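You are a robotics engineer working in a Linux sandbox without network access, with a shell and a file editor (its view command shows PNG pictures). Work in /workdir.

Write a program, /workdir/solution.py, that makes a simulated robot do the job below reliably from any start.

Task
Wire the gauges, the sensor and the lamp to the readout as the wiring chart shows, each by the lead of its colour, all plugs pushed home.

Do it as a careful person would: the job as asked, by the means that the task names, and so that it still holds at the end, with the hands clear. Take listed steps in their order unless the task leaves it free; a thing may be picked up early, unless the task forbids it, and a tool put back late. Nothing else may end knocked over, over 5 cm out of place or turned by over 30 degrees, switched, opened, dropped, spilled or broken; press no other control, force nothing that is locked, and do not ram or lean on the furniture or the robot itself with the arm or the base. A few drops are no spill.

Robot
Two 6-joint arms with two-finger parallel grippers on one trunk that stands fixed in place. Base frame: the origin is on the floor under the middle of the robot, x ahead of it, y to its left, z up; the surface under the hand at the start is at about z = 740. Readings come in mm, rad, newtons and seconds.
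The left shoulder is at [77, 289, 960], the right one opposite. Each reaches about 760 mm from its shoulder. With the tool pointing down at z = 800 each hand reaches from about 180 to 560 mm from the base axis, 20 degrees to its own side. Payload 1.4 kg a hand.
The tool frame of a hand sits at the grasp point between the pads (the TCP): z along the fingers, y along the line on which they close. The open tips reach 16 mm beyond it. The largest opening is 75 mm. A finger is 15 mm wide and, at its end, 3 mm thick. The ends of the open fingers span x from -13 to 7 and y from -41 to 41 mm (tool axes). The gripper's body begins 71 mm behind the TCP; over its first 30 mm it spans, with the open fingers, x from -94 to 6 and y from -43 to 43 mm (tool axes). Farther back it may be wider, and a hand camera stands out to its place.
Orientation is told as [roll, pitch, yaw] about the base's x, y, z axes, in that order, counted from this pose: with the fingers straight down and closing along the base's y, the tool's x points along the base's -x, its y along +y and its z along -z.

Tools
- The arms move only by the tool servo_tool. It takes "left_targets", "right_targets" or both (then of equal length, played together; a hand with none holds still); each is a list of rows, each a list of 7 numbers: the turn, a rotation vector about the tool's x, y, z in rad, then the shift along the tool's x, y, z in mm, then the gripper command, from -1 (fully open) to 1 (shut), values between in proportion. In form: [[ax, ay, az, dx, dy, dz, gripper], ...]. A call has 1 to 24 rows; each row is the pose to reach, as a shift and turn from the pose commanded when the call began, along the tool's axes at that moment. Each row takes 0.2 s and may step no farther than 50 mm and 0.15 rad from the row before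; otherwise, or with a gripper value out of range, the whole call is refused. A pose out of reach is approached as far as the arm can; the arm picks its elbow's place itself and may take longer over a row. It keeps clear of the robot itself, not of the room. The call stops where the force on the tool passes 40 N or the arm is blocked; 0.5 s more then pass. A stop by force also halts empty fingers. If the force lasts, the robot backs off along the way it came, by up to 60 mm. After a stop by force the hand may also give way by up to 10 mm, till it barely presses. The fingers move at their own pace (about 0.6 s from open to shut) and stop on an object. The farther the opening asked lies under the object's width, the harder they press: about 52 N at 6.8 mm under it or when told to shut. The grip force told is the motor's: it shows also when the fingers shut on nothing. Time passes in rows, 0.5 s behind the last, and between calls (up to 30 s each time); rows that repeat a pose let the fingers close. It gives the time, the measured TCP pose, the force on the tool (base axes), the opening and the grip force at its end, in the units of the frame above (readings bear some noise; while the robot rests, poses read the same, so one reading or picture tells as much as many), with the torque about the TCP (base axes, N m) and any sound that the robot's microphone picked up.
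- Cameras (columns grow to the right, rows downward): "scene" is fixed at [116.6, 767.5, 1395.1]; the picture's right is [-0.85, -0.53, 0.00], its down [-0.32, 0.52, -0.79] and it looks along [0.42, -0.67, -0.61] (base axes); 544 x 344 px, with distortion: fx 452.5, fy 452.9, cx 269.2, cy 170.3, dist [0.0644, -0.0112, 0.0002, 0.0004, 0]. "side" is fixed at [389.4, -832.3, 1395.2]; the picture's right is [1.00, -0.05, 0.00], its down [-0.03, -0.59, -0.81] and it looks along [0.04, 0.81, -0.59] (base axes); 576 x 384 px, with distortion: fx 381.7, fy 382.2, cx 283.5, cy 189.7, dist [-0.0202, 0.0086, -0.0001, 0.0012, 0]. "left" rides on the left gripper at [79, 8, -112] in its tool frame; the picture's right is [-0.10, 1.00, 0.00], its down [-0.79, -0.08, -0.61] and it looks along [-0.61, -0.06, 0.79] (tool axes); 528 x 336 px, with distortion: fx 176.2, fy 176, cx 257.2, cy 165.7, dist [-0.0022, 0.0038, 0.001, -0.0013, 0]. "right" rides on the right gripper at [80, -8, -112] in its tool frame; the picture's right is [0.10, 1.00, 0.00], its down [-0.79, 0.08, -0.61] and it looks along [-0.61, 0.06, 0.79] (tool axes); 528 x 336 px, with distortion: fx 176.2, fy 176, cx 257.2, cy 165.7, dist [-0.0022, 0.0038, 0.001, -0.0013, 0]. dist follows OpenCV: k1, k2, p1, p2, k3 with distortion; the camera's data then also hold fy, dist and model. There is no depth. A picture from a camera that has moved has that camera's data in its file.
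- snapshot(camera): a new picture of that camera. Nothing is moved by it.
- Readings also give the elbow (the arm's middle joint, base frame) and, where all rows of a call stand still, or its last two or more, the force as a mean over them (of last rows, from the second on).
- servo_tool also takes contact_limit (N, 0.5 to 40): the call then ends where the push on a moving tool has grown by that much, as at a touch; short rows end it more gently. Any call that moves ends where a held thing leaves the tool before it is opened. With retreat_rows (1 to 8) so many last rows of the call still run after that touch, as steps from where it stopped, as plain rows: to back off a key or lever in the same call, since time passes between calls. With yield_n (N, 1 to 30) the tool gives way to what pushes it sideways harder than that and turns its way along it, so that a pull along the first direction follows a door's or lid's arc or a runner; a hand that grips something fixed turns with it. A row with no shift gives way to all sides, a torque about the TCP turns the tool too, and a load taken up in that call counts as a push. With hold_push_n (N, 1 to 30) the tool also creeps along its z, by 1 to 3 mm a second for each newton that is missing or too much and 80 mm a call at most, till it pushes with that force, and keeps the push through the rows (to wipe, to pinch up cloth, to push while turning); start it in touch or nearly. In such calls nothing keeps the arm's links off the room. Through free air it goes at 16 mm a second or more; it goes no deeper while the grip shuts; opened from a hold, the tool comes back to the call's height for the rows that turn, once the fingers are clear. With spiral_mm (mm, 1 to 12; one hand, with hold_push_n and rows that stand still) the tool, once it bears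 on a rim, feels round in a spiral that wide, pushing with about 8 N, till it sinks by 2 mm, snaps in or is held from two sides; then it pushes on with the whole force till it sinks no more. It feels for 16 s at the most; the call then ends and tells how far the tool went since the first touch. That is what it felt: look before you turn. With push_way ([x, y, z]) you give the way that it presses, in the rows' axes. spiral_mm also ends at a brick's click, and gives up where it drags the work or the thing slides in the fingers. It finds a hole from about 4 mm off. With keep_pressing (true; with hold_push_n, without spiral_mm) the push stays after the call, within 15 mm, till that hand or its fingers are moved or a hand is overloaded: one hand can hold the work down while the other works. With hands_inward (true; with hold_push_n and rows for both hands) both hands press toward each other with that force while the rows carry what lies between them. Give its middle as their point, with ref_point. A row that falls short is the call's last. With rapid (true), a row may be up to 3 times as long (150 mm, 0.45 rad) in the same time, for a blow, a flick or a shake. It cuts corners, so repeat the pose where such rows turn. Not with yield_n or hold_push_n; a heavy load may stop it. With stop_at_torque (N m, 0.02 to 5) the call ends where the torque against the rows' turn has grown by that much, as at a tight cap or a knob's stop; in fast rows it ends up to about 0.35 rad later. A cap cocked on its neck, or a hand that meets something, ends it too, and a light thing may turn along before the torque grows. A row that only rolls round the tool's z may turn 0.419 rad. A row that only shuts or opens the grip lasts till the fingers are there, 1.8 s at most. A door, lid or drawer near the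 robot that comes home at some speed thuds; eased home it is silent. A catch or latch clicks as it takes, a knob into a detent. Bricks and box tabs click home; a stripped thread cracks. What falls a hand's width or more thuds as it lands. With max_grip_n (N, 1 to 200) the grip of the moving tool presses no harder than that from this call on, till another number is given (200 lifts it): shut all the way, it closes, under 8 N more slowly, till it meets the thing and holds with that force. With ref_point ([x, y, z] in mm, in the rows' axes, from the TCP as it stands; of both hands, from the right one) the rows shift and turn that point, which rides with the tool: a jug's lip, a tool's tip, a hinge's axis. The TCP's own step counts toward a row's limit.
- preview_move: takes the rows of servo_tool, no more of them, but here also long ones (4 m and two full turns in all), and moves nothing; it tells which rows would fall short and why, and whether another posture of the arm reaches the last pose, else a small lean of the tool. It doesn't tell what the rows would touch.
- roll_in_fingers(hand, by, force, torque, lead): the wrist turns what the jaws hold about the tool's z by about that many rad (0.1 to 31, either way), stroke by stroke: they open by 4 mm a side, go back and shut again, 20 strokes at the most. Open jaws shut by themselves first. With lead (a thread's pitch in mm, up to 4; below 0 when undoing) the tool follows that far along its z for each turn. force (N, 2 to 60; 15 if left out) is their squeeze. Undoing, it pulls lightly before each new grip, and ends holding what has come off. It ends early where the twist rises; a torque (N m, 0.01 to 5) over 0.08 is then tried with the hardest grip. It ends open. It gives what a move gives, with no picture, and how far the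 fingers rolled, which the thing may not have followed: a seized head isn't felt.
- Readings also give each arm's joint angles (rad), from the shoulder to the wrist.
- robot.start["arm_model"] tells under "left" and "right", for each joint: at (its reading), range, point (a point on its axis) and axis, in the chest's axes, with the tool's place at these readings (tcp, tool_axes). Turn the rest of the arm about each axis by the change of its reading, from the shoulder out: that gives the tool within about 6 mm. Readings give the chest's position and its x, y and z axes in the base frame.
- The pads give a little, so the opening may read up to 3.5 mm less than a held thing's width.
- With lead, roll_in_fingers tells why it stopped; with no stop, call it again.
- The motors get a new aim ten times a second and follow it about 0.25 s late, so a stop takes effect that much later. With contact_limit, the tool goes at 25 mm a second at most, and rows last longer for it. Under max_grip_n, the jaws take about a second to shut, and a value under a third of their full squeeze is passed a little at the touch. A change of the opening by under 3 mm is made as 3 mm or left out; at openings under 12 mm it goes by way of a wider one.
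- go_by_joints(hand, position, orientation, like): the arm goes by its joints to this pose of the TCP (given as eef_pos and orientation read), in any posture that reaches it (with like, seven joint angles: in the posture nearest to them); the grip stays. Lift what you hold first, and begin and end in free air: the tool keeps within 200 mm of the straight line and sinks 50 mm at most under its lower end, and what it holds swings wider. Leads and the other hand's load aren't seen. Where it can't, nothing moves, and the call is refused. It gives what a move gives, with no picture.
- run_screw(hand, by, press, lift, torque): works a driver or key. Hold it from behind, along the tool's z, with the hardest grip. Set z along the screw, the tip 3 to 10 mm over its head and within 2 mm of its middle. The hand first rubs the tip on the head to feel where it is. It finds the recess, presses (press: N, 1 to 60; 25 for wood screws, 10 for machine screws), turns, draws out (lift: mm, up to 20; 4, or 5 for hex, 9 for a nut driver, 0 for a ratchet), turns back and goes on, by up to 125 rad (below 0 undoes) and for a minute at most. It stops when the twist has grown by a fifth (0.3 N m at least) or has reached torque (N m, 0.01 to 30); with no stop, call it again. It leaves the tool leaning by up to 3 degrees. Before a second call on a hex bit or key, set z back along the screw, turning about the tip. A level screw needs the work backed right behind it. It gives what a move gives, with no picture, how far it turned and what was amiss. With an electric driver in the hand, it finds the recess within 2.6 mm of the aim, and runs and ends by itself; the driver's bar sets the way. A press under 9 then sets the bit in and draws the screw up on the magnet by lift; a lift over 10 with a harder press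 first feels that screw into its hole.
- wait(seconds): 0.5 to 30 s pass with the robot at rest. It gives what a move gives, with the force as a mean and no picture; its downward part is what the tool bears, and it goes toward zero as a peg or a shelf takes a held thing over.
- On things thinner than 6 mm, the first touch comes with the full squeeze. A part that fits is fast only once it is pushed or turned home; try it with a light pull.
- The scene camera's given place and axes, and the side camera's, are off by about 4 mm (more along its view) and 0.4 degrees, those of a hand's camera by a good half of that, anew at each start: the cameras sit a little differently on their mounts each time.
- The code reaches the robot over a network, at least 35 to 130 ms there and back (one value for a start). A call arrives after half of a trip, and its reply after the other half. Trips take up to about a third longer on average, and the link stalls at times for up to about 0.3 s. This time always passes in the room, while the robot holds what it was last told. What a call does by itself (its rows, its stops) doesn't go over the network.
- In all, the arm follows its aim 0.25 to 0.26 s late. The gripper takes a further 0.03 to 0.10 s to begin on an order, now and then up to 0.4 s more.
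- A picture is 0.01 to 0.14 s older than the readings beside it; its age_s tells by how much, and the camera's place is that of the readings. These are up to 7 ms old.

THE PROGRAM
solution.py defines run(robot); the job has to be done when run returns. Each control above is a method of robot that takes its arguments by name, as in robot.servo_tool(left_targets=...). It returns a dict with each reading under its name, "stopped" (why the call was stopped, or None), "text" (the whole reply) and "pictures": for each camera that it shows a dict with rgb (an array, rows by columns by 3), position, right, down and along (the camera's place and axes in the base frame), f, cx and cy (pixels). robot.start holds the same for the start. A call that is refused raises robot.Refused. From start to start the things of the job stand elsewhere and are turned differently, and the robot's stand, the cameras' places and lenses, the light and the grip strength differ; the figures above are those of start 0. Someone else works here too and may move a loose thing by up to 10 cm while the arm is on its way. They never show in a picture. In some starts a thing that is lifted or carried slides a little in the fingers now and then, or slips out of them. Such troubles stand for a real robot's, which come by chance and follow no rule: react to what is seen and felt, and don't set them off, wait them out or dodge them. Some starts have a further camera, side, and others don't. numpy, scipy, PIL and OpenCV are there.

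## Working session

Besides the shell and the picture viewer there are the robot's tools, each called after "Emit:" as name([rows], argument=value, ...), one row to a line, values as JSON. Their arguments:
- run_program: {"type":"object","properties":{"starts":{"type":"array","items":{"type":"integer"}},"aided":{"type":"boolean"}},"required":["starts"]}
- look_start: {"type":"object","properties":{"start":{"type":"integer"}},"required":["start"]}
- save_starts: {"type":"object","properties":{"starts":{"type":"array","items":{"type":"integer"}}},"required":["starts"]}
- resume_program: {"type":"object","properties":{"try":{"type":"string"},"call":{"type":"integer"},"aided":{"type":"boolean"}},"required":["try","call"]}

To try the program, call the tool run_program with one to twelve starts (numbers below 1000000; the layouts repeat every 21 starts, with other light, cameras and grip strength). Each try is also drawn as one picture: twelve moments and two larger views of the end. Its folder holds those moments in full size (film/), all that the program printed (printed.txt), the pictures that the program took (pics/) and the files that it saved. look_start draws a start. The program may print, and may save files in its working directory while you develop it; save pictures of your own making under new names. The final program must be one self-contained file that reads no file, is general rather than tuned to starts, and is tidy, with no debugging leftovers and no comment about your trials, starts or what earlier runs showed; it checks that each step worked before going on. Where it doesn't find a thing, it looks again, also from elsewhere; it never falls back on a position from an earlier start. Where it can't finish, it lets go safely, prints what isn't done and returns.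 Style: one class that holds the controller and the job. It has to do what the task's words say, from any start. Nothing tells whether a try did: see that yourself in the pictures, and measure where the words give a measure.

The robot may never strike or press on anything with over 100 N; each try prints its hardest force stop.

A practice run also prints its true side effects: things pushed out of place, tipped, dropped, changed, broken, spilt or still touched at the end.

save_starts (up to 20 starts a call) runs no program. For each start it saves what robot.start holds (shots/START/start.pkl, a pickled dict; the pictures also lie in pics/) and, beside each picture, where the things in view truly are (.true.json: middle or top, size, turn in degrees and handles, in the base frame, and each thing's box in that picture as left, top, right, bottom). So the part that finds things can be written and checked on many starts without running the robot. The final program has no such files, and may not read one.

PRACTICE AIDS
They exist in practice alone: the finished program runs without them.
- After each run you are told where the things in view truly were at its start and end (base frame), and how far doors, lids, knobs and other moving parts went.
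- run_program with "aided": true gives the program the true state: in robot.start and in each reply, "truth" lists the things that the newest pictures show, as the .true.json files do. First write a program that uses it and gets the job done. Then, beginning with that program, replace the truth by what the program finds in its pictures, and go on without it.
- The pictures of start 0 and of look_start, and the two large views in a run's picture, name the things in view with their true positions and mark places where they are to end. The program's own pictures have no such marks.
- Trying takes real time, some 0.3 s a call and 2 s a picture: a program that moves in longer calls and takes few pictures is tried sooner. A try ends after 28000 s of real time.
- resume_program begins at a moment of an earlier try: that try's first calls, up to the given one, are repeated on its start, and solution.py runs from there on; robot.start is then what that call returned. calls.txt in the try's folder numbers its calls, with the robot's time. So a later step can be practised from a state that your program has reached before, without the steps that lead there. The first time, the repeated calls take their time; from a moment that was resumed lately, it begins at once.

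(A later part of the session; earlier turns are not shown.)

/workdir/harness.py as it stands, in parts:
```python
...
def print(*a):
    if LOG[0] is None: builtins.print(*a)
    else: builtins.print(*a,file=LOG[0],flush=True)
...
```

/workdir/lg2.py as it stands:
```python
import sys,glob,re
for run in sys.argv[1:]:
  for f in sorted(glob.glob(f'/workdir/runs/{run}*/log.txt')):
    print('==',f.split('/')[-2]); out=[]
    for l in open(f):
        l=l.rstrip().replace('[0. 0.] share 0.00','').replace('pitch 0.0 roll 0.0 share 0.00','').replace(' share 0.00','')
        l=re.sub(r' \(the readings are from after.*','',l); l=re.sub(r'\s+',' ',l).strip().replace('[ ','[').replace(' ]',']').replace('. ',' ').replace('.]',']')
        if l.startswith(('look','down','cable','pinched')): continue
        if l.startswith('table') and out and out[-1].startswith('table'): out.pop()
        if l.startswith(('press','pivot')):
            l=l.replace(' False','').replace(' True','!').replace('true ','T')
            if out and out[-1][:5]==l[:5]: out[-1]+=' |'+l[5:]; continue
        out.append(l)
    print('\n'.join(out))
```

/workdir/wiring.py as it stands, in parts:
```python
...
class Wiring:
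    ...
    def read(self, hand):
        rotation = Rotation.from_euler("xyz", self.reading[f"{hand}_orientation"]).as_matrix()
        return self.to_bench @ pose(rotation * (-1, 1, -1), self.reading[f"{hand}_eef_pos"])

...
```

Emit:
run_program(starts=[22,24,25,26,27,28,29,30,31,32,35,36], aided=true)

```text
start 22: the program ran to its end; ended at 889 s after 658 calls; force stops 0; side effects: none; picture: runs/037_start22/film.png
truly, at the start (base frame, mm): yellow lead middle [360.0, 188.0, 743.0]; yellow plug middle [359.0, 74.0, 748.0], turned 66.0 degrees; yellow plug middle [284.0, 103.0, 748.0], turned 84.0 degrees; red lead middle [526.0, 358.0, 743.0]; red plug middle [589.0, 263.0, 748.0], turned 98.0 degrees; red plug middle [511.0, 245.0, 748.0], turned 118.0 degrees; blue lead middle [372.0, -532.0, 743.0]; blue plug middle [432.0, -436.0, 748.0], turned 85.0 degrees; blue plug middle [354.0, -420.0, 748.0], turned 83.0 degrees; black lead middle [734.0, -473.0, 743.0]; black plug middle [752.0, -363.0, 748.0], turned 100.0 degrees; black plug middle [674.0, -380.0, 748.0], turned 94.0 degrees; orange lead middle [428.0, -373.0, 744.0]; orange plug middle [430.0, -268.0, 748.0], turned 153.0 degrees; orange plug middle [356.0, -297.0, 748.0], turned 66.0 degrees; rod blank carton middle [98.0, 716.0, 1122.0], turned 0.0 degrees
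truly, at the end (base frame, mm): yellow lead middle [421.0, -32.0, 782.0]; yellow plug middle [382.0, -80.0, 795.0], turned 65.0 degrees; yellow plug middle [502.0, 85.0, 774.0], turned -97.0 degrees; red lead middle [410.0, -136.0, 794.0]; red plug middle [382.0, -120.0, 795.0], turned 62.0 degrees; red plug middle [502.0, -50.0, 774.0], turned -123.0 degrees; blue lead middle [405.0, -129.0, 837.0]; blue plug middle [382.0, -40.0, 795.0], turned -113.0 degrees; blue plug middle [502.0, -175.0, 774.0], turned -134.0 degrees; black lead middle [395.0, -177.0, 796.0]; black plug middle [382.0, -161.0, 798.0], turned 85.0 degrees; black plug middle [500.0, -270.0, 774.0], turned 89.0 degrees; orange lead middle [421.0, -236.0, 794.0]; orange plug middle [382.0, -200.0, 797.0], turned 80.0 degrees; orange plug middle [500.0, -355.0, 774.0], turned 96.0 degrees

start 24: the program ran to its end; ended at 1501 s after 1018 calls; force stops 0; side effects: none; picture: runs/037_start24/film.png
truly, at the start (base frame, mm): yellow lead middle [491.0, 188.0, 743.0]; yellow plug middle [523.0, 76.0, 748.0], turned 85.0 degrees; yellow plug middle [444.0, 88.0, 748.0], turned 98.0 degrees; red lead middle [593.0, 348.0, 743.0]; red plug middle [606.0, 236.0, 748.0], turned 71.0 degrees; red plug middle [528.0, 255.0, 748.0], turned 62.0 degrees; blue lead middle [535.0, -464.0, 743.0]; blue plug middle [542.0, -351.0, 748.0], turned 114.0 degrees; blue plug middle [466.0, -374.0, 748.0], turned 112.0 degrees; black lead middle [681.0, -519.0, 743.0]; black plug middle [701.0, -410.0, 748.0], turned 99.0 degrees; black plug middle [623.0, -425.0, 748.0], turned 93.0 degrees; orange lead middle [380.0, -347.0, 743.0]; orange plug middle [413.0, -241.0, 748.0], turned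 97.0 degrees; orange plug middle [333.0, -247.0, 748.0], turned 97.0 degrees
truly, at the end (base frame, mm): yellow lead middle [473.0, 19.0, 781.0]; yellow plug middle [432.0, -30.0, 795.0], turned 70.0 degrees; yellow plug middle [552.0, 135.0, 774.0], turned -22.0 degrees; red lead middle [465.0, -87.0, 791.0]; red plug middle [432.0, -70.0, 795.0], turned 60.0 degrees; red plug middle [552.0, 0.0, 774.0], turned -123.0 degrees; blue lead middle [445.0, -89.0, 836.0]; blue plug middle [432.0, 10.0, 795.0], turned -30.0 degrees; blue plug middle [552.0, -125.0, 774.0], turned -89.0 degrees; black lead middle [456.0, -401.0, 767.0]; black plug middle [497.0, -484.0, 751.0], turned -103.0 degrees; black plug middle [489.0, -443.0, 753.0], turned 80.0 degrees; orange lead middle [462.0, -334.0, 768.0]; orange plug middle [514.0, -256.0, 756.0], turned -18.0 degrees; orange plug middle [546.0, -305.0, 771.0], turned 59.0 degrees; wiring chart middle [797.0, 59.0, 903.0], turned -94.0 degrees

start 25: the program ran to its end; ended at 878 s after 623 calls; force stops 0; side effects: none; picture: runs/037_start25/film.png
truly, at the start (base frame, mm): yellow lead middle [326.0, 310.0, 743.0]; yellow plug middle [393.0, 218.0, 748.0], turned 102.0 degrees; yellow plug middle [316.0, 197.0, 748.0], turned 120.0 degrees; red lead middle [540.0, 377.0, 743.0]; red plug middle [616.0, 293.0, 748.0], turned 107.0 degrees; red plug middle [541.0, 264.0, 748.0], turned 126.0 degrees; blue lead middle [445.0, -472.0, 746.0]; blue plug middle [508.0, -379.0, 748.0], turned 88.0 degrees; blue plug middle [430.0, -360.0, 748.0], turned 40.0 degrees; black lead middle [510.0, -560.0, 743.0]; black plug middle [561.0, -461.0, 748.0], turned 84.0 degrees; black plug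 middle [482.0, -453.0, 748.0], turned 77.0 degrees; orange lead middle [418.0, -318.0, 743.0]; orange plug middle [486.0, -221.0, 748.0], turned 48.0 degrees; orange plug middle [408.0, -240.0, 748.0], turned 180.0 degrees
truly, at the end (base frame, mm): yellow lead middle [424.0, 36.0, 790.0]; yellow plug middle [502.0, 134.0, 774.0], turned -88.0 degrees; yellow plug middle [382.0, -30.0, 795.0], turned 70.0 degrees; red lead middle [409.0, -86.0, 794.0]; red plug middle [382.0, -70.0, 795.0], turned 59.0 degrees; red plug middle [502.0, 0.0, 774.0], turned -114.0 degrees; blue lead middle [387.0, -82.0, 833.0]; blue plug middle [382.0, 10.0, 795.0], turned -25.0 degrees; blue plug middle [502.0, -125.0, 774.0], turned -135.0 degrees; black lead middle [396.0, -126.0, 795.0]; black plug middle [382.0, -110.0, 797.0], turned 90.0 degrees; black plug middle [500.0, -220.0, 774.0], turned -91.0 degrees; orange lead middle [457.0, -203.0, 801.0]; orange plug middle [382.0, -150.0, 797.0], turned 80.0 degrees; orange plug middle [500.0, -305.0, 774.0], turned 99.0 degrees

start 26: the program ran to its end; ended at 854 s after 639 calls; force stops 0; side effects: none; picture: runs/037_start26/film.png
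truly, at the start (base frame, mm): yellow lead middle [366.0, 213.0, 743.0]; yellow plug middle [413.0, 109.0, 748.0], turned 90.0 degrees; yellow plug middle [333.0, 104.0, 748.0], turned 108.0 degrees; red lead middle [517.0, 374.0, 743.0]; red plug middle [540.0, 262.0, 748.0], turned 76.0 degrees; red plug middle [461.0, 275.0, 748.0], turned 96.0 degrees; blue lead middle [539.0, -451.0, 743.0]; blue plug middle [537.0, -337.0, 748.0], turned 119.0 degrees; blue plug middle [462.0, -367.0, 748.0], turned 120.0 degrees; black lead middle [555.0, -559.0, 743.0]; black plug middle [607.0, -460.0, 748.0], turned 81.0 degrees; black plug middle [528.0, -451.0, 748.0], turned -94.0 degrees; orange lead middle [407.0, -343.0, 743.0]; orange plug middle [460.0, -244.0, 748.0], turned 83.0 degrees; orange plug middle [380.0, -235.0, 748.0], turned 86.0 degrees; rod blank carton middle [260.0, 760.0, 1122.0], turned -2.0 degrees
truly, at the end (base frame, mm): yellow lead middle [472.0, 36.0, 788.0]; yellow plug middle [552.0, 134.0, 774.0], turned -95.0 degrees; yellow plug middle [432.0, -30.0, 795.0], turned 75.0 degrees; red lead middle [462.0, -86.0, 792.0]; red plug middle [432.0, -70.0, 795.0], turned 75.0 degrees; red plug middle [552.0, 0.0, 774.0], turned -117.0 degrees; blue lead middle [442.0, -87.0, 830.0]; blue plug middle [432.0, 9.0, 795.0], turned -30.0 degrees; blue plug middle [552.0, -125.0, 774.0], turned -107.0 degrees; black lead middle [431.0, -158.0, 804.0]; black plug middle [550.0, -219.0, 774.0], turned 167.0 degrees; black plug middle [432.0, -110.0, 797.0], turned 179.0 degrees; orange lead middle [477.0, -190.0, 793.0]; orange plug middle [432.0, -150.0, 797.0], turned 84.0 degrees; orange plug middle [550.0, -305.0, 774.0], turned 93.0 degrees

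start 27: the program ran to its end; ended at 974 s after 681 calls; force stops 0; side effects: none; picture: runs/037_start27/film.png
truly, at the start (base frame, mm): yellow lead middle [417.0, 259.0, 743.0]; yellow plug middle [501.0, 182.0, 748.0], turned 114.0 degrees; yellow plug middle [430.0, 146.0, 748.0], turned 132.0 degrees; red lead middle [668.0, 422.0, 743.0]; red plug middle [678.0, 309.0, 748.0], turned 69.0 degrees; red plug middle [601.0, 331.0, 748.0], turned 89.0 degrees; blue lead middle [436.0, -402.0, 745.0]; blue plug middle [488.0, -296.0, 748.0], turned -96.0 degrees; blue plug middle [400.0, -295.0, 748.0], turned -49.0 degrees; black lead middle [641.0, -517.0, 743.0]; black plug middle [655.0, -407.0, 748.0], turned 102.0 degrees; black plug middle [578.0, -426.0, 748.0], turned 96.0 degrees; orange lead middle [510.0, -348.0, 743.0]; orange plug middle [518.0, -233.0, 748.0], turned 86.0 degrees; orange plug middle [439.0, -267.0, 748.0], turned 112.0 degrees
truly, at the end (base frame, mm): yellow lead middle [466.0, 82.0, 785.0]; yellow plug middle [552.0, 185.0, 774.0], turned -93.0 degrees; yellow plug middle [432.0, 20.0, 795.0], turned 80.0 degrees; red lead middle [459.0, -36.0, 793.0]; red plug middle [432.0, -20.0, 795.0], turned 59.0 degrees; red plug middle [552.0, 50.0, 774.0], turned -98.0 degrees; blue lead middle [438.0, -36.0, 832.0]; blue plug middle [432.0, 60.0, 795.0], turned -24.0 degrees; blue plug middle [552.0, -75.0, 774.0], turned -163.0 degrees; black lead middle [446.0, -75.0, 797.0]; black plug middle [432.0, -60.0, 797.0], turned 96.0 degrees; black plug middle [550.0, -169.0, 774.0], turned -35.0 degrees; orange lead middle [459.0, -146.0, 797.0]; orange plug middle [431.0, -103.0, 798.0], turned 90.0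 degrees; orange plug middle [550.0, -255.0, 774.0], turned -91.0 degrees

start 28: the program ran to its end; ended at 1503 s after 1091 calls; force stops 1, the hardest at 40 N; side effects: none; picture: runs/037_start28/film.png
truly, at the start (base frame, mm): yellow lead middle [360.0, 313.0, 744.0]; yellow plug middle [370.0, 198.0, 748.0], turned 62.0 degrees; yellow plug middle [295.0, 225.0, 748.0], turned 102.0 degrees; red lead middle [438.0, 428.0, 743.0]; red plug middle [497.0, 331.0, 748.0], turned 89.0 degrees; red plug middle [418.0, 316.0, 748.0], turned 120.0 degrees; blue lead middle [485.0, -488.0, 743.0]; blue plug middle [511.0, -377.0, 748.0], turned 105.0 degrees; blue plug middle [432.0, -388.0, 748.0], turned 103.0 degrees; black lead middle [587.0, -451.0, 743.0]; black plug middle [627.0, -347.0, 748.0], turned 86.0 degrees; black plug middle [547.0, -347.0, 748.0], turned 82.0 degrees; orange lead middle [353.0, -345.0, 743.0]; orange plug middle [373.0, -236.0, 748.0], turned 103.0 degrees; orange plug middle [294.0, -251.0, 748.0], turned 103.0 degrees
truly, at the end (base frame, mm): yellow lead middle [430.0, 66.0, 794.0]; yellow plug middle [382.0, 20.0, 795.0], turned 80.0 degrees; yellow plug middle [502.0, 185.0, 774.0], turned -11.0 degrees; red lead middle [428.0, 6.0, 804.0]; red plug middle [502.0, 50.0, 774.0], turned 172.0 degrees; red plug middle [382.0, -20.0, 795.0], turned -120.0 degrees; blue lead middle [376.0, -128.0, 783.0]; blue plug middle [502.0, -75.0, 774.0], turned -76.0 degrees; blue plug middle [433.0, -193.0, 749.0], turned -110.0 degrees; black lead middle [379.0, -110.0, 796.0]; black plug middle [499.0, -169.0, 773.0], turned -46.0 degrees; black plug middle [381.0, -60.0, 798.0], turned -168.0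 degrees; orange lead middle [378.0, -147.0, 786.0]; orange plug middle [382.0, -100.0, 797.0], turned 90.0 degrees; orange plug middle [494.0, -218.0, 755.0], turned -104.0 degrees; wiring chart middle [745.0, -135.0, 903.0], turned -87.0 degrees

start 29: the program ran to its end; ended at 794 s after 594 calls; force stops 0; side effects: none; picture: runs/037_start29/film.png
truly, at the start (base frame, mm): yellow lead middle [386.0, 317.0, 743.0]; yellow plug middle [382.0, 204.0, 748.0], turned 64.0 degrees; yellow plug middle [308.0, 235.0, 748.0], turned 82.0 degrees; red lead middle [613.0, 402.0, 743.0]; red plug middle [652.0, 296.0, 748.0], turned 85.0 degrees; red plug middle [572.0, 297.0, 748.0], turned 104.0 degrees; blue lead middle [423.0, -477.0, 743.0]; blue plug middle [494.0, -388.0, 748.0], turned 80.0 degrees; blue plug middle [417.0, -363.0, 748.0], turned 77.0 degrees; black lead middle [598.0, -444.0, 743.0]; black plug middle [687.0, -377.0, 748.0], turned 57.0 degrees; black plug middle [619.0, -335.0, 748.0], turned 51.0 degrees; orange lead middle [304.0, -315.0, 743.0]; orange plug middle [364.0, -221.0, 748.0], turned 81.0 degrees; orange plug middle [285.0, -206.0, 748.0], turned 82.0 degrees
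truly, at the end (base frame, mm): yellow lead middle [421.0, 69.0, 782.0]; yellow plug middle [382.0, 20.0, 795.0], turned 75.0 degrees; yellow plug middle [502.0, 185.0, 774.0], turned 29.0 degrees; red lead middle [410.0, -36.0, 795.0]; red plug middle [382.0, -20.0, 795.0], turned 59.0 degrees; red plug middle [502.0, 50.0, 774.0], turned -147.0 degrees; blue lead middle [401.0, -24.0, 840.0]; blue plug middle [382.0, 60.0, 796.0], turned -23.0 degrees; blue plug middle [502.0, -75.0, 774.0], turned 130.0 degrees; black lead middle [396.0, -77.0, 796.0]; black plug middle [382.0, -60.0, 797.0], turned 95.0 degrees; black plug middle [500.0, -170.0, 774.0], turned 160.0 degrees; orange lead middle [413.0, -142.0, 796.0]; orange plug middle [382.0, -100.0, 797.0], turned 90.0 degrees; orange plug middle [500.0, -255.0, 774.0], turned 147.0 degrees

start 30: the program ran to its end; ended at 924 s after 650 calls; force stops 1, the hardest at 40 N; side effects: none; picture: runs/037_start30/film.png
truly, at the start (base frame, mm): yellow lead middle [349.0, 318.0, 745.0]; yellow plug middle [319.0, 215.0, 748.0], turned 24.0 degrees; yellow plug middle [252.0, 258.0, 748.0], turned 80.0 degrees; red lead middle [414.0, 390.0, 743.0]; red plug middle [443.0, 281.0, 748.0], turned 71.0 degrees; red plug middle [364.0, 289.0, 748.0], turned 96.0 degrees; blue lead middle [408.0, -394.0, 743.0]; blue plug middle [455.0, -290.0, 748.0], turned 93.0 degrees; blue plug middle [375.0, -285.0, 748.0], turned 153.0 degrees; black lead middle [604.0, -305.0, 743.0]; black plug middle [684.0, -227.0, 748.0], turned 63.0 degrees; black plug middle [612.0, -194.0, 748.0], turned 58.0 degrees; orange lead middle [352.0, -307.0, 743.0]; orange plug middle [374.0, -193.0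, 748.0], turned 57.0 degrees; orange plug middle [310.0, -241.0, 748.0], turned -158.0 degrees; wiring chart middle [719.0, 160.0, 903.0], turned -100.0 degrees
truly, at the end (base frame, mm): yellow lead middle [332.0, 133.0, 798.0]; yellow plug middle [332.0, 70.0, 795.0], turned 80.0 degrees; yellow plug middle [452.0, 235.0, 774.0], turned -68.0 degrees; red lead middle [366.0, 14.0, 789.0]; red plug middle [332.0, 30.0, 795.0], turned 67.0 degrees; red plug middle [452.0, 100.0, 774.0], turned -103.0 degrees; blue lead middle [344.0, 37.0, 811.0]; blue plug middle [452.0, -25.0, 774.0], turned -95.0 degrees; blue plug middle [332.0, 110.0, 795.0], turned 155.0 degrees; black lead middle [355.0, -57.0, 782.0]; black plug middle [394.0, -109.0, 748.0], turned 93.0 degrees; black plug middle [332.0, -10.0, 797.0], turned -75.0 degrees; orange lead middle [401.0, -101.0, 779.0]; orange plug middle [332.0, -50.0, 797.0], turned 101.0 degrees; orange plug middle [450.0, -205.0, 774.0], turned 86.0 degrees

start 31: the program ran to its end; ended at 951 s after 658 calls; force stops 1, the hardest at 40 N; side effects: none; picture: runs/037_start31/film.png
truly, at the start (base frame, mm): yellow lead middle [295.0, 254.0, 743.0]; yellow plug middle [391.0, 193.0, 748.0], turned 124.0 degrees; yellow plug middle [327.0, 145.0, 748.0], turned 139.0 degrees; red lead middle [475.0, 346.0, 743.0]; red plug middle [562.0, 273.0, 748.0], turned 115.0 degrees; red plug middle [492.0, 234.0, 748.0], turned 135.0 degrees; blue lead middle [476.0, -522.0, 743.0]; blue plug middle [488.0, -409.0, 748.0], turned 112.0 degrees; blue plug middle [410.0, -429.0, 748.0], turned 128.0 degrees; black lead middle [678.0, -502.0, 743.0]; black plug middle [674.0, -391.0, 748.0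], turned 111.0 degrees; black plug middle [601.0, -422.0, 748.0], turned 105.0 degrees; orange lead middle [363.0, -371.0, 743.0]; orange plug middle [395.0, -262.0, 748.0], turned 96.0 degrees; orange plug middle [315.0, -274.0, 748.0], turned 101.0 degrees
truly, at the end (base frame, mm): yellow lead middle [421.0, 19.0, 782.0]; yellow plug middle [382.0, -30.0, 795.0], turned 70.0 degrees; yellow plug middle [502.0, 135.0, 774.0], turned 32.0 degrees; red lead middle [404.0, -86.0, 795.0]; red plug middle [382.0, -70.0, 795.0], turned 59.0 degrees; red plug middle [502.0, 0.0, 774.0], turned -101.0 degrees; blue lead middle [388.0, -85.0, 831.0]; blue plug middle [382.0, 10.0, 795.0], turned -24.0 degrees; blue plug middle [502.0, -125.0, 774.0], turned -98.0 degrees; black lead middle [397.0, -126.0, 798.0]; black plug middle [382.0, -110.0, 797.0], turned 90.0 degrees; black plug middle [500.0, -219.0, 774.0], turned -48.0 degrees; orange lead middle [427.0, -192.0, 792.0]; orange plug middle [382.0, -152.0, 800.0], turned 83.0 degrees; orange plug middle [500.0, -304.0, 774.0], turned 116.0 degrees

start 32: the program ran to its end; ended at 873 s after 615 calls; force stops 0; side effects: none; picture: runs/037_start32/film.png
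truly, at the start (base frame, mm): yellow lead middle [395.0, 325.0, 743.0]; yellow plug middle [394.0, 211.0, 748.0], turned 66.0 degrees; yellow plug middle [319.0, 240.0, 748.0], turned 83.0 degrees; red lead middle [545.0, 430.0, 743.0]; red plug middle [587.0, 324.0, 748.0], turned 86.0 degrees; red plug middle [507.0, 323.0, 748.0], turned 106.0 degrees; blue lead middle [396.0, -424.0, 743.0]; blue plug middle [434.0, -316.0, 748.0], turned 99.0 degrees; blue plug middle [354.0, -318.0, 748.0], turned 103.0 degrees; black lead middle [543.0, -479.0, 743.0]; black plug middle [582.0, -374.0, 748.0], turned 89.0 degrees; black plug middle [502.0, -375.0, 748.0], turned 83.0 degrees; orange lead middle [299.0, -313.0, 743.0]; orange plug middle [371.0, -226.0, 748.0], turned 60.0 degrees; orange plug middle [294.0, -204.0, 748.0], turned 76.0 degrees
truly, at the end (base frame, mm): yellow lead middle [371.0, 68.0, 782.0]; yellow plug middle [332.0, 20.0, 795.0], turned 70.0 degrees; yellow plug middle [452.0, 185.0, 774.0], turned -103.0 degrees; red lead middle [367.0, -37.0, 791.0]; red plug middle [332.0, -20.0, 795.0], turned 61.0 degrees; red plug middle [452.0, 50.0, 774.0], turned 158.0 degrees; blue lead middle [358.0, -29.0, 829.0]; blue plug middle [452.0, -75.0, 774.0], turned -105.0 degrees; blue plug middle [332.0, 60.0, 795.0], turned -36.0 degrees; black lead middle [346.0, -77.0, 796.0]; black plug middle [332.0, -60.0, 797.0], turned 100.0 degrees; black plug middle [449.0, -170.0, 773.0], turned 3.0 degrees; orange lead middle [378.0, -139.0, 789.0]; orange plug middle [332.0, -100.0, 797.0], turned 95.0 degrees; orange plug middle [450.0, -255.0, 774.0], turned 100.0 degrees

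start 35: the program ran to its end; ended at 1017 s after 664 calls; force stops 1, the hardest at 44 N; side effects: none; picture: runs/037_start35/film.png
truly, at the start (base frame, mm): yellow lead middle [386.0, 413.0, 743.0]; yellow plug middle [429.0, 308.0, 748.0], turned 88.0 degrees; yellow plug middle [349.0, 306.0, 748.0], turned 106.0 degrees; red lead middle [580.0, 487.0, 743.0]; red plug middle [605.0, 376.0, 748.0], turned 78.0 degrees; red plug middle [526.0, 387.0, 748.0], turned 97.0 degrees; blue lead middle [395.0, -366.0, 745.0]; blue plug middle [427.0, -256.0, 749.0], turned -86.0 degrees; blue plug middle [347.0, -264.0, 748.0], turned -82.0 degrees; black lead middle [517.0, -420.0, 743.0]; black plug middle [559.0, -312.0, 748.0], turned 79.0 degrees; black plug middle [481.0, -321.0, 748.0], turned 46.0 degrees; orange lead middle [411.0, -282.0, 743.0]; orange plug middle [479.0, -195.0, 748.0], turned 68.0 degrees; orange plug middle [403.0, -171.0, 748.0], turned 46.0 degrees
truly, at the end (base frame, mm): yellow lead middle [401.0, 121.0, 796.0]; yellow plug middle [383.0, 70.0, 798.0], turned 86.0 degrees; yellow plug middle [502.0, 235.0, 774.0], turned -31.0 degrees; red lead middle [401.0, 15.0, 799.0]; red plug middle [382.0, 30.0, 795.0], turned 60.0 degrees; red plug middle [502.0, 100.0, 774.0], turned -96.0 degrees; blue lead middle [398.0, 24.0, 839.0]; blue plug middle [382.0, 110.0, 795.0], turned -16.0 degrees; blue plug middle [502.0, -25.0, 774.0], turned -99.0 degrees; black lead middle [378.0, -38.0, 800.0]; black plug middle [381.0, -10.0, 798.0], turned 106.0 degrees; black plug middle [499.0, -119.0, 774.0], turned 143.0 degrees; orange lead middle [423.0, -89.0, 792.0]; orange plug middle [381.0, -51.0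, 798.0], turned 101.0 degrees; orange plug middle [500.0, -204.0, 774.0], turned 125.0 degrees

start 36: the program ran to its end; ended at 1501 s after 1065 calls; force stops 1, the hardest at 45 N; side effects: wire orange lead a is still touched; picture: runs/037_start36/film.png
truly, at the start (base frame, mm): yellow lead middle [349.0, 294.0, 743.0]; yellow plug middle [417.0, 203.0, 748.0], turned 103.0 degrees; yellow plug middle [341.0, 180.0, 748.0], turned 121.0 degrees; red lead middle [645.0, 389.0, 743.0]; red plug middle [682.0, 281.0, 748.0], turned 84.0 degrees; red plug middle [602.0, 283.0, 748.0], turned 104.0 degrees; blue lead middle [535.0, -486.0, 743.0]; blue plug middle [552.0, -374.0, 748.0], turned 110.0 degrees; blue plug middle [473.0, -391.0, 748.0], turned 107.0 degrees; black lead middle [738.0, -408.0, 743.0]; black plug middle [724.0, -297.0, 748.0], turned 117.0 degrees; black plug middle [653.0, -336.0, 748.0], turned 111.0 degrees; orange lead middle [344.0, -309.0, 743.0]; orange plug middle [427.0, -234.0, 748.0], turned 65.0 degrees; orange plug middle [355.0, -198.0, 748.0], turned 65.0 degrees
truly, at the end (base frame, mm): yellow lead middle [429.0, 106.0, 807.0]; yellow plug middle [551.0, 185.0, 774.0], turned -102.0 degrees; yellow plug middle [432.0, 20.0, 795.0], turned 79.0 degrees; red lead middle [449.0, -33.0, 799.0]; red plug middle [432.0, -20.0, 795.0], turned 59.0 degrees; red plug middle [552.0, 50.0, 774.0], turned -98.0 degrees; blue lead middle [438.0, -34.0, 831.0]; blue plug middle [432.0, 60.0, 795.0], turned -25.0 degrees; blue plug middle [552.0, -75.0, 774.0], turned -117.0 degrees; black lead middle [460.0, -108.0, 793.0]; black plug middle [432.0, -60.0, 797.0], turned -84.0 degrees; black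 plug middle [550.0, -170.0, 774.0], turned 105.0 degrees; orange lead middle [464.0, -142.0, 795.0]; orange plug middle [433.0, -101.0, 806.0], turned 89.0 degrees; orange plug middle [550.0, -255.0, 774.0], turned -112.0 degrees
```

```bash
cd /workdir; cat > lg3.py <<'E'
import sys,glob,re
for f in sorted(glob.glob(f'/workdir/runs/{sys.argv[1]}*/log.txt')):
    out=[]
    for l in open(f):
        l=l.strip()
        if l.startswith('DONE'): out.append('[%s %.0f]'%(l[5:9].strip(' t'),float(l.split()[-1])))
        elif l.startswith('Trying'): out.append('<'+re.sub(r'the (\w+ )?(plug|lead|hand) ','',l[14:-1])[:28]+'>')
        elif l.startswith('REST'): out.append('r')
        elif l.startswith(('PINCH','SWEEP','STOP','REACH','TIME')): out.append(l[:5])
        elif l.startswith('SOUND') and 'snap' not in l: out.append(l.split('heard:')[-1].strip()[:12].upper())
        elif l.startswith(('All','Not','The ')): out.append(l)
        elif l.startswith('held') and 'False' in l: out.append('edge')
        elif l.startswith('lined False'): out.append('lineX')
    print(f.split('/')[-2][4:],' '.join(out))
E
python lg3.py 037
```

```text
start22 [micr 75] r [3 165] [heig 237] [2 294] PINCH <the fingers missed the black> r [sens 491] [TRIG 550] [ring 623] [1 688] r [lamp 798] [OUT 858] All plugs are home.
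start24 r [micr 105] [3 160] [heig 227] [2 283] PINCH r [sens 400] <is not where it was> r <is not where it was> <is not where it was> <is not where it was> <is not where it was> PINCH <the fingers missed the black> <is not where it was> <is not where it was> PINCH <the fingers missed the black> PINCH r <is not where it was> <is not where it was> r <is not where it was> <is not where it was> <is not where it was> <is not where it was> r <is not where it was> <there is no room round the b> PINCH r r [ring 910] lineX <did not go home> r [1 1094] [lamp 1170] [OUT 1230] r POP The orange plug has come out at OUT. <is not where it was> <the fingers missed the black> PINCH r PINCH r POP TIME 
start25 [micr 110] [3 170] [heig 242] r <is not where it was> [2 332] <the fingers missed the black> r [sens 467] POP SWEEP [TRIG 558] [ring 636] [1 700] [lamp 780] [OUT 844] All plugs are home.
start26 [micr 75] [3 135] [heig 209] r <is not where it was> [2 312] r <is not where it was> [sens 430] [TRIG 487] r [ring 594] r [1 675] [lamp 761] [OUT 821] All plugs are home.
start27 <there is no room round the r> r [micr 121] [3 179] [heig 250] r <is not where it was> [2 357] r [sens 475] SWEEP [TRIG 567] [ring 646] r [1 753] <there is no room round the o> r [lamp 875] [OUT 939] All plugs are home.
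start28 [micr 78] r <there is no room round the r> r [3 208] [heig 281] [2 342] r <is not where it was> [sens 487] [TRIG 547] r STOP  [ring 658] <there is no room round the b> r <there is no room round the b> r <is not where it was> r <is not where it was> r <there is no room round the b> r <is not where it was> r <there is no room round the b> r <there is no room round the b> r <there is no room round the b> r <there is no room round the b> r <is not where it was> r [lamp 1094] SWEEP SWEEP [OUT 1216] r <there is no room round the b> r <is not where it was> r <there is no room round the b> r <there is no room round the b> PINCH r POP The orange plug has come out at lamp. <is not where it was> r <is not where it was> TIME 
start29 r [micr 107] [3 184] [heig 253] [2 310] [sens 381] SWEEP [TRIG 469] [ring 537] r [1 627] [lamp 700] [OUT 762] All plugs are home.
start30 [micr 79] STOP  [3 141] r [heig 248] [2 307] r <is not where it was> [sens 429] [TRIG 486] [ring 560] PINCH r POP r [1 710] <there is no room round the o> r [lamp 830] [OUT 892] All plugs are home.
start31 [micr 79] [3 137] [heig 207] [2 264] PINCH r <has slipped out> r [sens 418] [TRIG 477] r [ring 612] r [1 704] [lamp 783] POP SWEEP SWEEP STOP  REACH [OUT 917] All plugs are home.
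start32 [micr 96] <there is no room for at sock> r <there is no room round the r> r <is not where it was> [3 224] r [heig 334] [2 396] [sens 474] [TRIG 532] [ring 606] r [1 702] [lamp 779] [OUT 841] All plugs are home.
start35 r [micr 122] [3 183] [heig 257] [2 328] [sens 409] POP SWEEP POP SWEEP [TRIG 528] STOP  lineX <there is no room for at sock> REACH <sits badly in the fingers> r [ring 746] r [1 839] [lamp 918] [OUT 984] All plugs are home.
start36 r [micr 111] [3 166] [heig 233] r POP STOP  The yellow plug has come out at height gauge. [heig 363] r <is not where it was> r STOP  <was stopped on its way> r POP The yellow plug has come out at height gauge. [heig 530] r <is not where it was> <sits badly in the fingers> r [2 672] PINCH r [sens 790] r <is not where it was> r <is not where it was> r <is not where it was> r <is not where it was> r <there is no room round the b> r <is not where it was> r <there is no room round the b> r <is not where it was> <is not where it was> r <is not where it was> [TRIG 1193] r [ring 1301] r [1 1387] [lamp 1457] TIME 
```

```bash
cd /workdir && for s in 22 27 31 35 32 28 30; do echo "== $s"; grep WATCH runs/037_start$s/log.txt | grep -v "let_go" | cut -c1-150 | head -14; done; python lg2.py 037_start31 | sed -n '/socket OUT/,$p' | grep -vE "^(check|MARK)" | cut -c1-900 | head -24
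```

```text
== 22
  WATCH 54 micrometer [0. 0. 0.] 90 ['wire_lead', 'wire']
  WATCH 135 3 [-0.  1.  1.] 2 ['wire_lead', 'wire']
  WATCH 187 height gauge [0. 0. 0.] 90 ['wire_lead', 'wire']
  WATCH 233 2 [-0.  0.  1.] 1 ['wire_lead', 'wire']
  WATCH 380 sensor [0. 0. 0.] 91 ['wire_lead', 'wire']
  WATCH 421 3 [-0. -1.  1.] 2 ['bear', 'press', 'push_home', 'seat']
  WATCH 426 TRIG [-0. -1.  0.] 4 ['wire_lead', 'wire']
  WATCH 475 ring gauge [-1.  0.  0.] 88 ['wire_lead', 'wire']
  WATCH 523 1 [-0.  0.  1.] 1 ['wire_lead', 'wire']
  WATCH 595 lamp [0. 0. 0.] 90 ['wire_lead', 'wire']
  WATCH 641 OUT [-0.  0.  1.] 1 ['wire_lead', 'wire']
== 27
  WATCH 81 micrometer [ 0. -2. -5.] 89 ['wire_lead', 'wire']
  WATCH 125 3 [ 5. -2.  1.] 1 ['wire_lead', 'wire']
  WATCH 174 height gauge [ 0. -2. -5.] 90 ['wire_lead', 'wire']
  WATCH 259 2 [ 5. -1.  1.] 2 ['wire_lead', 'wire']
  WATCH 334 sensor [ 0. -2. -5.] 91 ['wire_lead', 'wire']
  WATCH 399 TRIG [ 5. -2.  1.] 0 ['wire_lead', 'wire']
  WATCH 451 ring gauge [-1. -2. -5.] 88 ['wire_lead', 'wire']
  WATCH 539 1 [ 5. -2.  1.] 1 ['wire_lead', 'wire']
  WATCH 618 lamp [ 0. -2. -5.] 90 ['wire_lead', 'wire']
  WATCH 664 OUT [ 5. -2. -0.] 1 ['wire_lead', 'wire']
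== 31
  WATCH 55 micrometer [0. 0. 0.] 89 ['wire_lead', 'wire']
  WATCH 100 3 [-0.  0.  1.] 1 ['wire_lead', 'wire']
  WATCH 149 height gauge [0. 0. 0.] 89 ['wire_lead', 'wire']
  WATCH 194 2 [-0.  0.  1.] 1 ['wire_lead', 'wire']
  WATCH 294 sensor [0. 0. 0.] 90 ['wire_lead', 'wire']
  WATCH 339 TRIG [-0.  0.  1.] 1 ['wire_lead', 'wire']
  WATCH 435 ring gauge [0. 0. 0.] 91 ['wire_lead', 'wire']
  WATCH 504 1 [-0.  0.  1.] 1 ['wire_lead', 'wire']
  WATCH 554 lamp [0. 0. 0.] 90 ['wire_lead', 'wire']
  WATCH 641 OUT [-0.  0. -1.] 0 ['wire_lead', 'wire']
== 35
  WATCH 80 micrometer [ 0. -7.  4.] 89 ['wire_lead', 'wire']
  WATCH 127 3 [-4. -7.  1.] 0 ['wire_lead', 'wire']
  WATCH 175 height gauge [ 0. -7.  4.] 89 ['wire_lead', 'wire']
  WATCH 225 2 [-4. -7. -2.] 1 ['wire_lead', 'wire']
  WATCH 277 sensor [-1. -7.  4.] 88 ['wire_lead', 'wire']
  WATCH 358 TRIG [-4. -7.  1.] 1 ['wire_lead', 'wire']
  WATCH 483 ring gauge [ 0. -7.  4.] 90 ['wire_lead', 'wire']
  WATCH 551 1 [-4. -7.  1.] 1 ['wire_lead', 'wire']
  WATCH 600 lamp [ 0. -7.  4.] 90 ['wire_lead', 'wire']
  WATCH 647 OUT [-4. -8.  0.] 2 ['wire_lead', 'wire']
== 32
  WATCH 70 micrometer [ -1. -11.   1.] 87 ['wire_lead', 'wire']
  WATCH 167 3 [ -1. -11.   1.] 0 ['wire_lead', 'wire']
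  WATCH 241 height gauge [  0. -11.   1.] 90 ['wire_lead', 'wire']
  WATCH 288 2 [ -1. -11.   1.] 1 ['wire_lead', 'wire']
  WATCH 340 sensor [  1. -11.   1.] 91 ['wire_lead', 'wire']
  WATCH 386 TRIG [ -1. -11.   1.] 1 ['wire_lead', 'wire']
  WATCH 436 ring gauge [  0. -11.   1.] 90 ['wire_lead', 'wire']
  WATCH 451 sensor [  2. -11.   0.] 96 ['glide', 'close_in', 'pick', 'fetch']
  WATCH 503 1 [ -1. -11.   1.] 1 ['wire_lead', 'wire']
  WATCH 552 lamp [  0. -11.   1.] 90 ['wire_lead', 'wire']
  WATCH 598 OUT [ -1. -11.   1.] 1 ['wire_lead', 'wire']
== 28
  WATCH 52 micrometer [0. 6. 1.] 91 ['wire_lead', 'wire']
  WATCH 169 3 [-1.  6.  1.] 0 ['wire_lead', 'wire']
  WATCH 218 height gauge [-1.  6.  1.] 89 ['wire_lead', 'wire']
  WATCH 265 2 [-1.  6.  1.] 1 ['wire_lead', 'wire']
  WATCH 381 sensor [0. 6. 1.] 90 ['wire_lead', 'wire']
  WATCH 427 TRIG [-1.  6.  1.] 1 ['wire_lead', 'wire']
  WATCH 506 ring gauge [1. 6. 1.] 93 ['wire_lead', 'wire']
  WATCH 820 lamp [0. 6. 1.] 90 ['wire_lead', 'wire']
  WATCH 904 OUT [-1.  6.  1.] 0 ['wire_lead', 'wire']
  WATCH 983 lamp [2. 6. 0.] 96 ['glide', 'close_in', 'pick', 'fetch']
  WATCH 1035 lamp [1. 4. 0.] 93 ['grip', 'pinch', 'fetch']
  WATCH 1036 lamp [-5.  6.  0.] 78 ['glide', 'lift', 'pinch', 'fetch']
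== 30
  WATCH 52 micrometer [0. 0. 0.] 89 ['wire_lead', 'wire']
  WATCH 102 3 [-0.  0.  1.] 1 ['wire_lead', 'wire']
  WATCH 176 height gauge [0. 0. 0.] 89 ['wire_lead', 'wire']
  WATCH 223 2 [-0.  0.  1.] 1 ['wire_lead', 'wire']
  WATCH 304 sensor [0. 0. 0.] 91 ['wire_lead', 'wire']
  WATCH 349 TRIG [-0.  0.  1.] 0 ['wire_lead', 'wire']
  WATCH 400 ring gauge [0. 0. 0.] 90 ['wire_lead', 'wire']
  WATCH 418 sensor [ 0. -2. -1.] 91 ['grip', 'pinch', 'fetch']
  WATCH 419 sensor [-4.  0. -1.] 81 ['glide', 'lift', 'pinch', 'fetch']
  WATCH 420 sensor [ -2.  -8. -35.] 31 ['travel', 'put_down', 'fetch', 'wire_lead', 'wire']
  WATCH 421 sensor [ 17.  -2. -56.] 57 ['glide', 'put_down', 'fetch', 'wire_lead', 'wire']
  WATCH 424 sensor [ 24.   8. -51.] 83 ['glide', 'put_down', 'fetch', 'wire_lead', 'wire']
  WATCH 505 1 [-0.  0.  1.] 1 ['wire_lead', 'wire']
  WATCH 586 lamp [0. 0. 0.] 90 ['wire_lead', 'wire']
socket OUT heading -95 lean 0
press 6 [-0.3 8.6 5.1] F [-5 -2 -11] T[-0 9 2] 0
lined True [-1.4 13.1] a-43 T-e [1.1 -0.2 2.2] tilt 1/0
press 6 [-0.8 -0.8 3.8] F [-2 -0 -8] T[0 0 5] 0 | 10 [-0.4 -0.8 4.7] F [-2 -0 -12] T[0 0 7] 0 | 14 [-0.1 -0.6 6] F [-2 -0 -15] T[0 0 8] 1 | 18 [0.3 -0.9 6.2] F [-2 0 -19] T[0 0 8] 1 | 22 [0.9 -1.9 6.5] F [-3 -0 -24] T[0 0 8] 1 | 26 [1.3 -3.8 7.5] F [-3 -1 -27] T[0 0 9] 0
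SOUND 601 heard: snap
press 30 [1 -5.1 10] F [-1 -1 -28]! T[0 0 8] 1 | 20 [1.5 -1.8 7] F [-9 -3 -27] T[0 0 9] 1 | 6 [-0.2 -0.9 6.4] F [-4 0 -10] T[0 0 8] 0 | 0 [0 -1 5.7] F [-5 0 -3] T[0 0 8] 0 | -2 [-0.6 -0.5 4] F [-3 -0 -4] T[0 0 6] 0
SOUND 606 heard: pop
press -5 [-0.5 -1 -0.6] F [-4 -1 -1] T[0 0 1] 1
SWEEP 1
press 6 [0 0.7 2.2] F [-1 -1 -8] T[1 1 4] 0 | 10 [-1.3 1.3 4] F [0 1 -7] T[2 1 6] 1 | 14 [0.7 0.7 4.4] F [-2 -0 -15] T[1 1 7] 1 | 18 [-0.6 1.1 5.3] F [0 1 -16] T[2 1 8] 1 | 22 [0.5 0.9 5.9] F [-0 -1 -20] T[2 1 8] 1 | 26 [1.3 -0.5 6.3] F [-1 -0 -25] T[1 1 8] 0 | 30 [1.4 -2 7.8] F [-1 -1 -28] T[2 1 9] 1 | 6 [0.4 0.2 5.8] F [-4 -1 -9] T[1 1 8] 0 | -5 [6.6 2.2 -9.9] F [1 1 -0] T[8 1 -7] 2
SWEEP -1
press 6 [-0 -0.2 2.3] F [-2 0 -7] T[1 0 4] 0 | 10 [0.2 -0.4 4.6] F [-1 -1 -9] T[1 0 6] 0 | 14 [0.9 -0.3 5.8] F [-2 -1 -15] T[1 0 8] 0 | 18 [1.3 -1 5.7] F [-2 1 -18] T[1 0 8] 0 | 22 [1.6 -0.9 6.5] F [-3 0 -21] T[1 0 9] 0
SOUND 638 heard: snap
STOP 638 stopped in row 5 (right hand): the force on the tool passed its limit at 40 N
press 26 [0.5 -0.7 5.6] F [-4 -1 -5]! T[-0 -1 7] 3 | 20 [1.2 -2.5 7.5] F [-4 -1 -24] T[1 0 9] 1 | 6 [0.6 -1.3 7.4] F [-6 0 -14] T[1 0 9] 0 | 0 [0.7 -1.1 7.2] F [-11 0 -10] T[1 0 9] 0
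WATCH 641 OUT [-0 0 -1] 0 ['wire_lead', 'wire']
REACH 642
WATCH 642 OUT [-0 -2 -2] 4 ['grip', 'let_go', 'insert']
DONE OUT t 917.4
inspect 96 {'micr': 1.0, '3': 1.0, 'heig': 1.0, '2': 1.0, 'sens': 1.0, 'TRIG': 1.0, 'ring': 1.0, '1': 1.0, 'lamp': 1.0}
inspect 97 {'micr': 1.0, 'sens': 1.0, 'ring': 1.0, '1': 1.0}
inspect 98 {'micr': 1.0, '3': 0.9, 'heig': 1.0, '2': 1.0, 'sens': 1.0, 'TRIG': 0.8, 'ring': 1.0, 'lamp': 1.0, 'OUT': 1.0}
inspect 99 {'micr': 1.0, 'heig': 1.0, 'sens': 1.0, 'ring': 1.0, 'OUT': 1.0}
All plugs are home.
```

```bash
cd /workdir && cat > t67.py <<'E'
import sys,glob,re,numpy as np
rows=[]
for f in sorted(sum([glob.glob(f'runs/{r}*/log.txt') for r in sys.argv[1:]],[])):
    L=open(f).read().split('\n'); P=[]; lined=None
    for l in L:
        m=re.match(r'\s+press (-?\d+) \[(.*?)\] F \[(.*?)\] (\w+) true \[(.*?)\]',l)
        if m: P.append((int(m[1]),[float(x) for x in m[2].split()],[float(x) for x in m[3].split()],m[4]=='True',[float(x) for x in m[5].split()]))
        if 'lined' in l and P: lined=P[-1]
        if l.startswith('DONE'):
            name=l[5:].split(' t ')[0]; snaps=[p[0] for p in P if p[3]]
            six=[p for p in P if p[0]==6][-1]; pin=10 if name in('sensor','lamp','TRIG','OUT') else 14
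            rows.append((name,f.split('/')[1],round(six[1][2]-pin,1),round(six[4][2]-lined[4][2]-pin),snaps[-1] if snaps else None,six[2],lined[2])); P=[]
for kind in (('1','2','3'),('TRIG','OUT'),('micrometer','height gauge','ring gauge'),('sensor','lamp')):
    R=sorted([r for r in rows if r[0] in kind],key=lambda r:r[2]); print(kind,len(R),'est',np.percentile([r[2] for r in R],[10,25,50,75,100]).round(1),'snap',np.unique([r[4] for r in R],return_counts=True))
    for r in R[:7]: print('   ',*r)
E
python t67.py 036 037; for s in 31 27; do grep -A3 "socket OUT" runs/037_start$s/log.txt | grep look | cut -c1-20; done;  grep -A3 "socket 2" runs/037_start35/log.txt | grep look | cut -c1-20
```

```text
('1', '2', '3') 47 est [-0.6 -0.4 -0.2  0.   0.6] snap (array([14, 18, 26, 30]), array([33, 12,  1,  1]))
    2 037_start35 -2.0 -2 30 [-2.0, 1.0, -8.0] [-0.0, 1.0, -7.0]
    1 037_start30 -1.0 0 14 [-1.0, -3.0, -6.0] [-1.0, 1.0, -7.0]
    1 037_start31 -0.9 0 14 [-1.0, 2.0, -6.0] [-0.0, 1.0, -8.0]
    2 036_start0 -0.7 0 18 [0.0, 2.0, -7.0] [-2.0, 1.0, -8.0]
    3 036_start0 -0.6 0 18 [-0.0, 1.0, -4.0] [-1.0, -0.0, -6.0]
    3 036_start12 -0.6 0 18 [-0.0, 1.0, -6.0] [-3.0, 1.0, -8.0]
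    2 037_start26 -0.5 0 14 [-1.0, 1.0, -8.0] [-3.0, -1.0, -8.0]
('TRIG', 'OUT') 30 est [-1.3 -1.1 -0.9 -0.7  0. ] snap (array([14, 18, 26]), array([23,  6,  1]))
    OUT 037_start31 -2.6 -3 26 [-6.0, 0.0, -14.0] [-5.0, -2.0, -11.0]
    OUT 037_start30 -1.4 0 18 [0.0, 0.0, -6.0] [-1.0, -1.0, -9.0]
    TRIG 037_start22 -1.3 -2 18 [-0.0, 0.0, -9.0] [-5.0, -0.0, -10.0]
    TRIG 037_start25 -1.3 -1 14 [-2.0, -0.0, -8.0] [-3.0, -2.0, -9.0]
    OUT 037_start28 -1.3 -1 14 [-2.0, -0.0, -8.0] [-5.0, -2.0, -11.0]
    TRIG 037_start36 -1.3 -1 14 [-2.0, 1.0, -8.0] [-2.0, -1.0, -9.0]
    OUT 037_start25 -1.2 0 14 [-2.0, 0.0, -8.0] [2.0, -2.0, -5.0]
('micrometer', 'height gauge', 'ring gauge') 50 est [-0.4 -0.3 -0.2  0.   0.4] snap (array([ 6, 14, 18]), array([ 1, 14, 35]))
    micrometer 037_start24 -0.8 0 18 [1.0, 0.0, -5.0] [-1.0, 1.0, -9.0]
    ring gauge 037_start36 -0.6 0 18 [1.0, -0.0, -7.0] [-2.0, 0.0, -6.0]
    height gauge 036_start12 -0.5 -1 18 [6.0, 1.0, -4.0] [0.0, -1.0, -7.0]
    ring gauge 037_start27 -0.5 0 18 [2.0, 1.0, -7.0] [-2.0, 1.0, -6.0]
    height gauge 037_start29 -0.5 0 18 [3.0, 1.0, -5.0] [-1.0, 0.0, -7.0]
    height gauge 037_start24 -0.4 0 14 [3.0, -0.0, -5.0] [-2.0, -2.0, -4.0]
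    micrometer 037_start27 -0.4 0 14 [2.0, 0.0, -6.0] [-2.0, 1.0, -8.0]
('sensor', 'lamp') 32 est [-0.9 -0.9 -0.8 -0.6 -0.2] snap (array([10, 14, 18, 22]), array([ 3, 20,  8,  1]))
    sensor 037_start26 -1.2 0 14 [2.0, -0.0, -6.0] [-2.0, 0.0, -8.0]
    sensor 036_start2 -1.0 -1 18 [-2.0, -1.0, -8.0] [-2.0, -0.0, -9.0]
    lamp 036_start12 -0.9 -1 18 [4.0, -1.0, -2.0] [-0.0, 0.0, -8.0]
    lamp 037_start24 -0.9 0 18 [3.0, -0.0, -4.0] [1.0, -1.0, -8.0]
    lamp 037_start26 -0.9 0 18 [3.0, 1.0, -6.0] [-0.0, 0.0, -7.0]
    sensor 037_start27 -0.9 -1 14 [-1.0, 0.0, -7.0] [-2.0, 0.0, -7.0]
    lamp 037_start29 -0.9 0 14 [-2.0, 1.0, -8.0] [-1.0, -0.0, -8.0]
  look 94 right call
  look 95 right call
  look 102 right cal
  look 103 right cal
  look 35 left call 
  look 36 left call 
```

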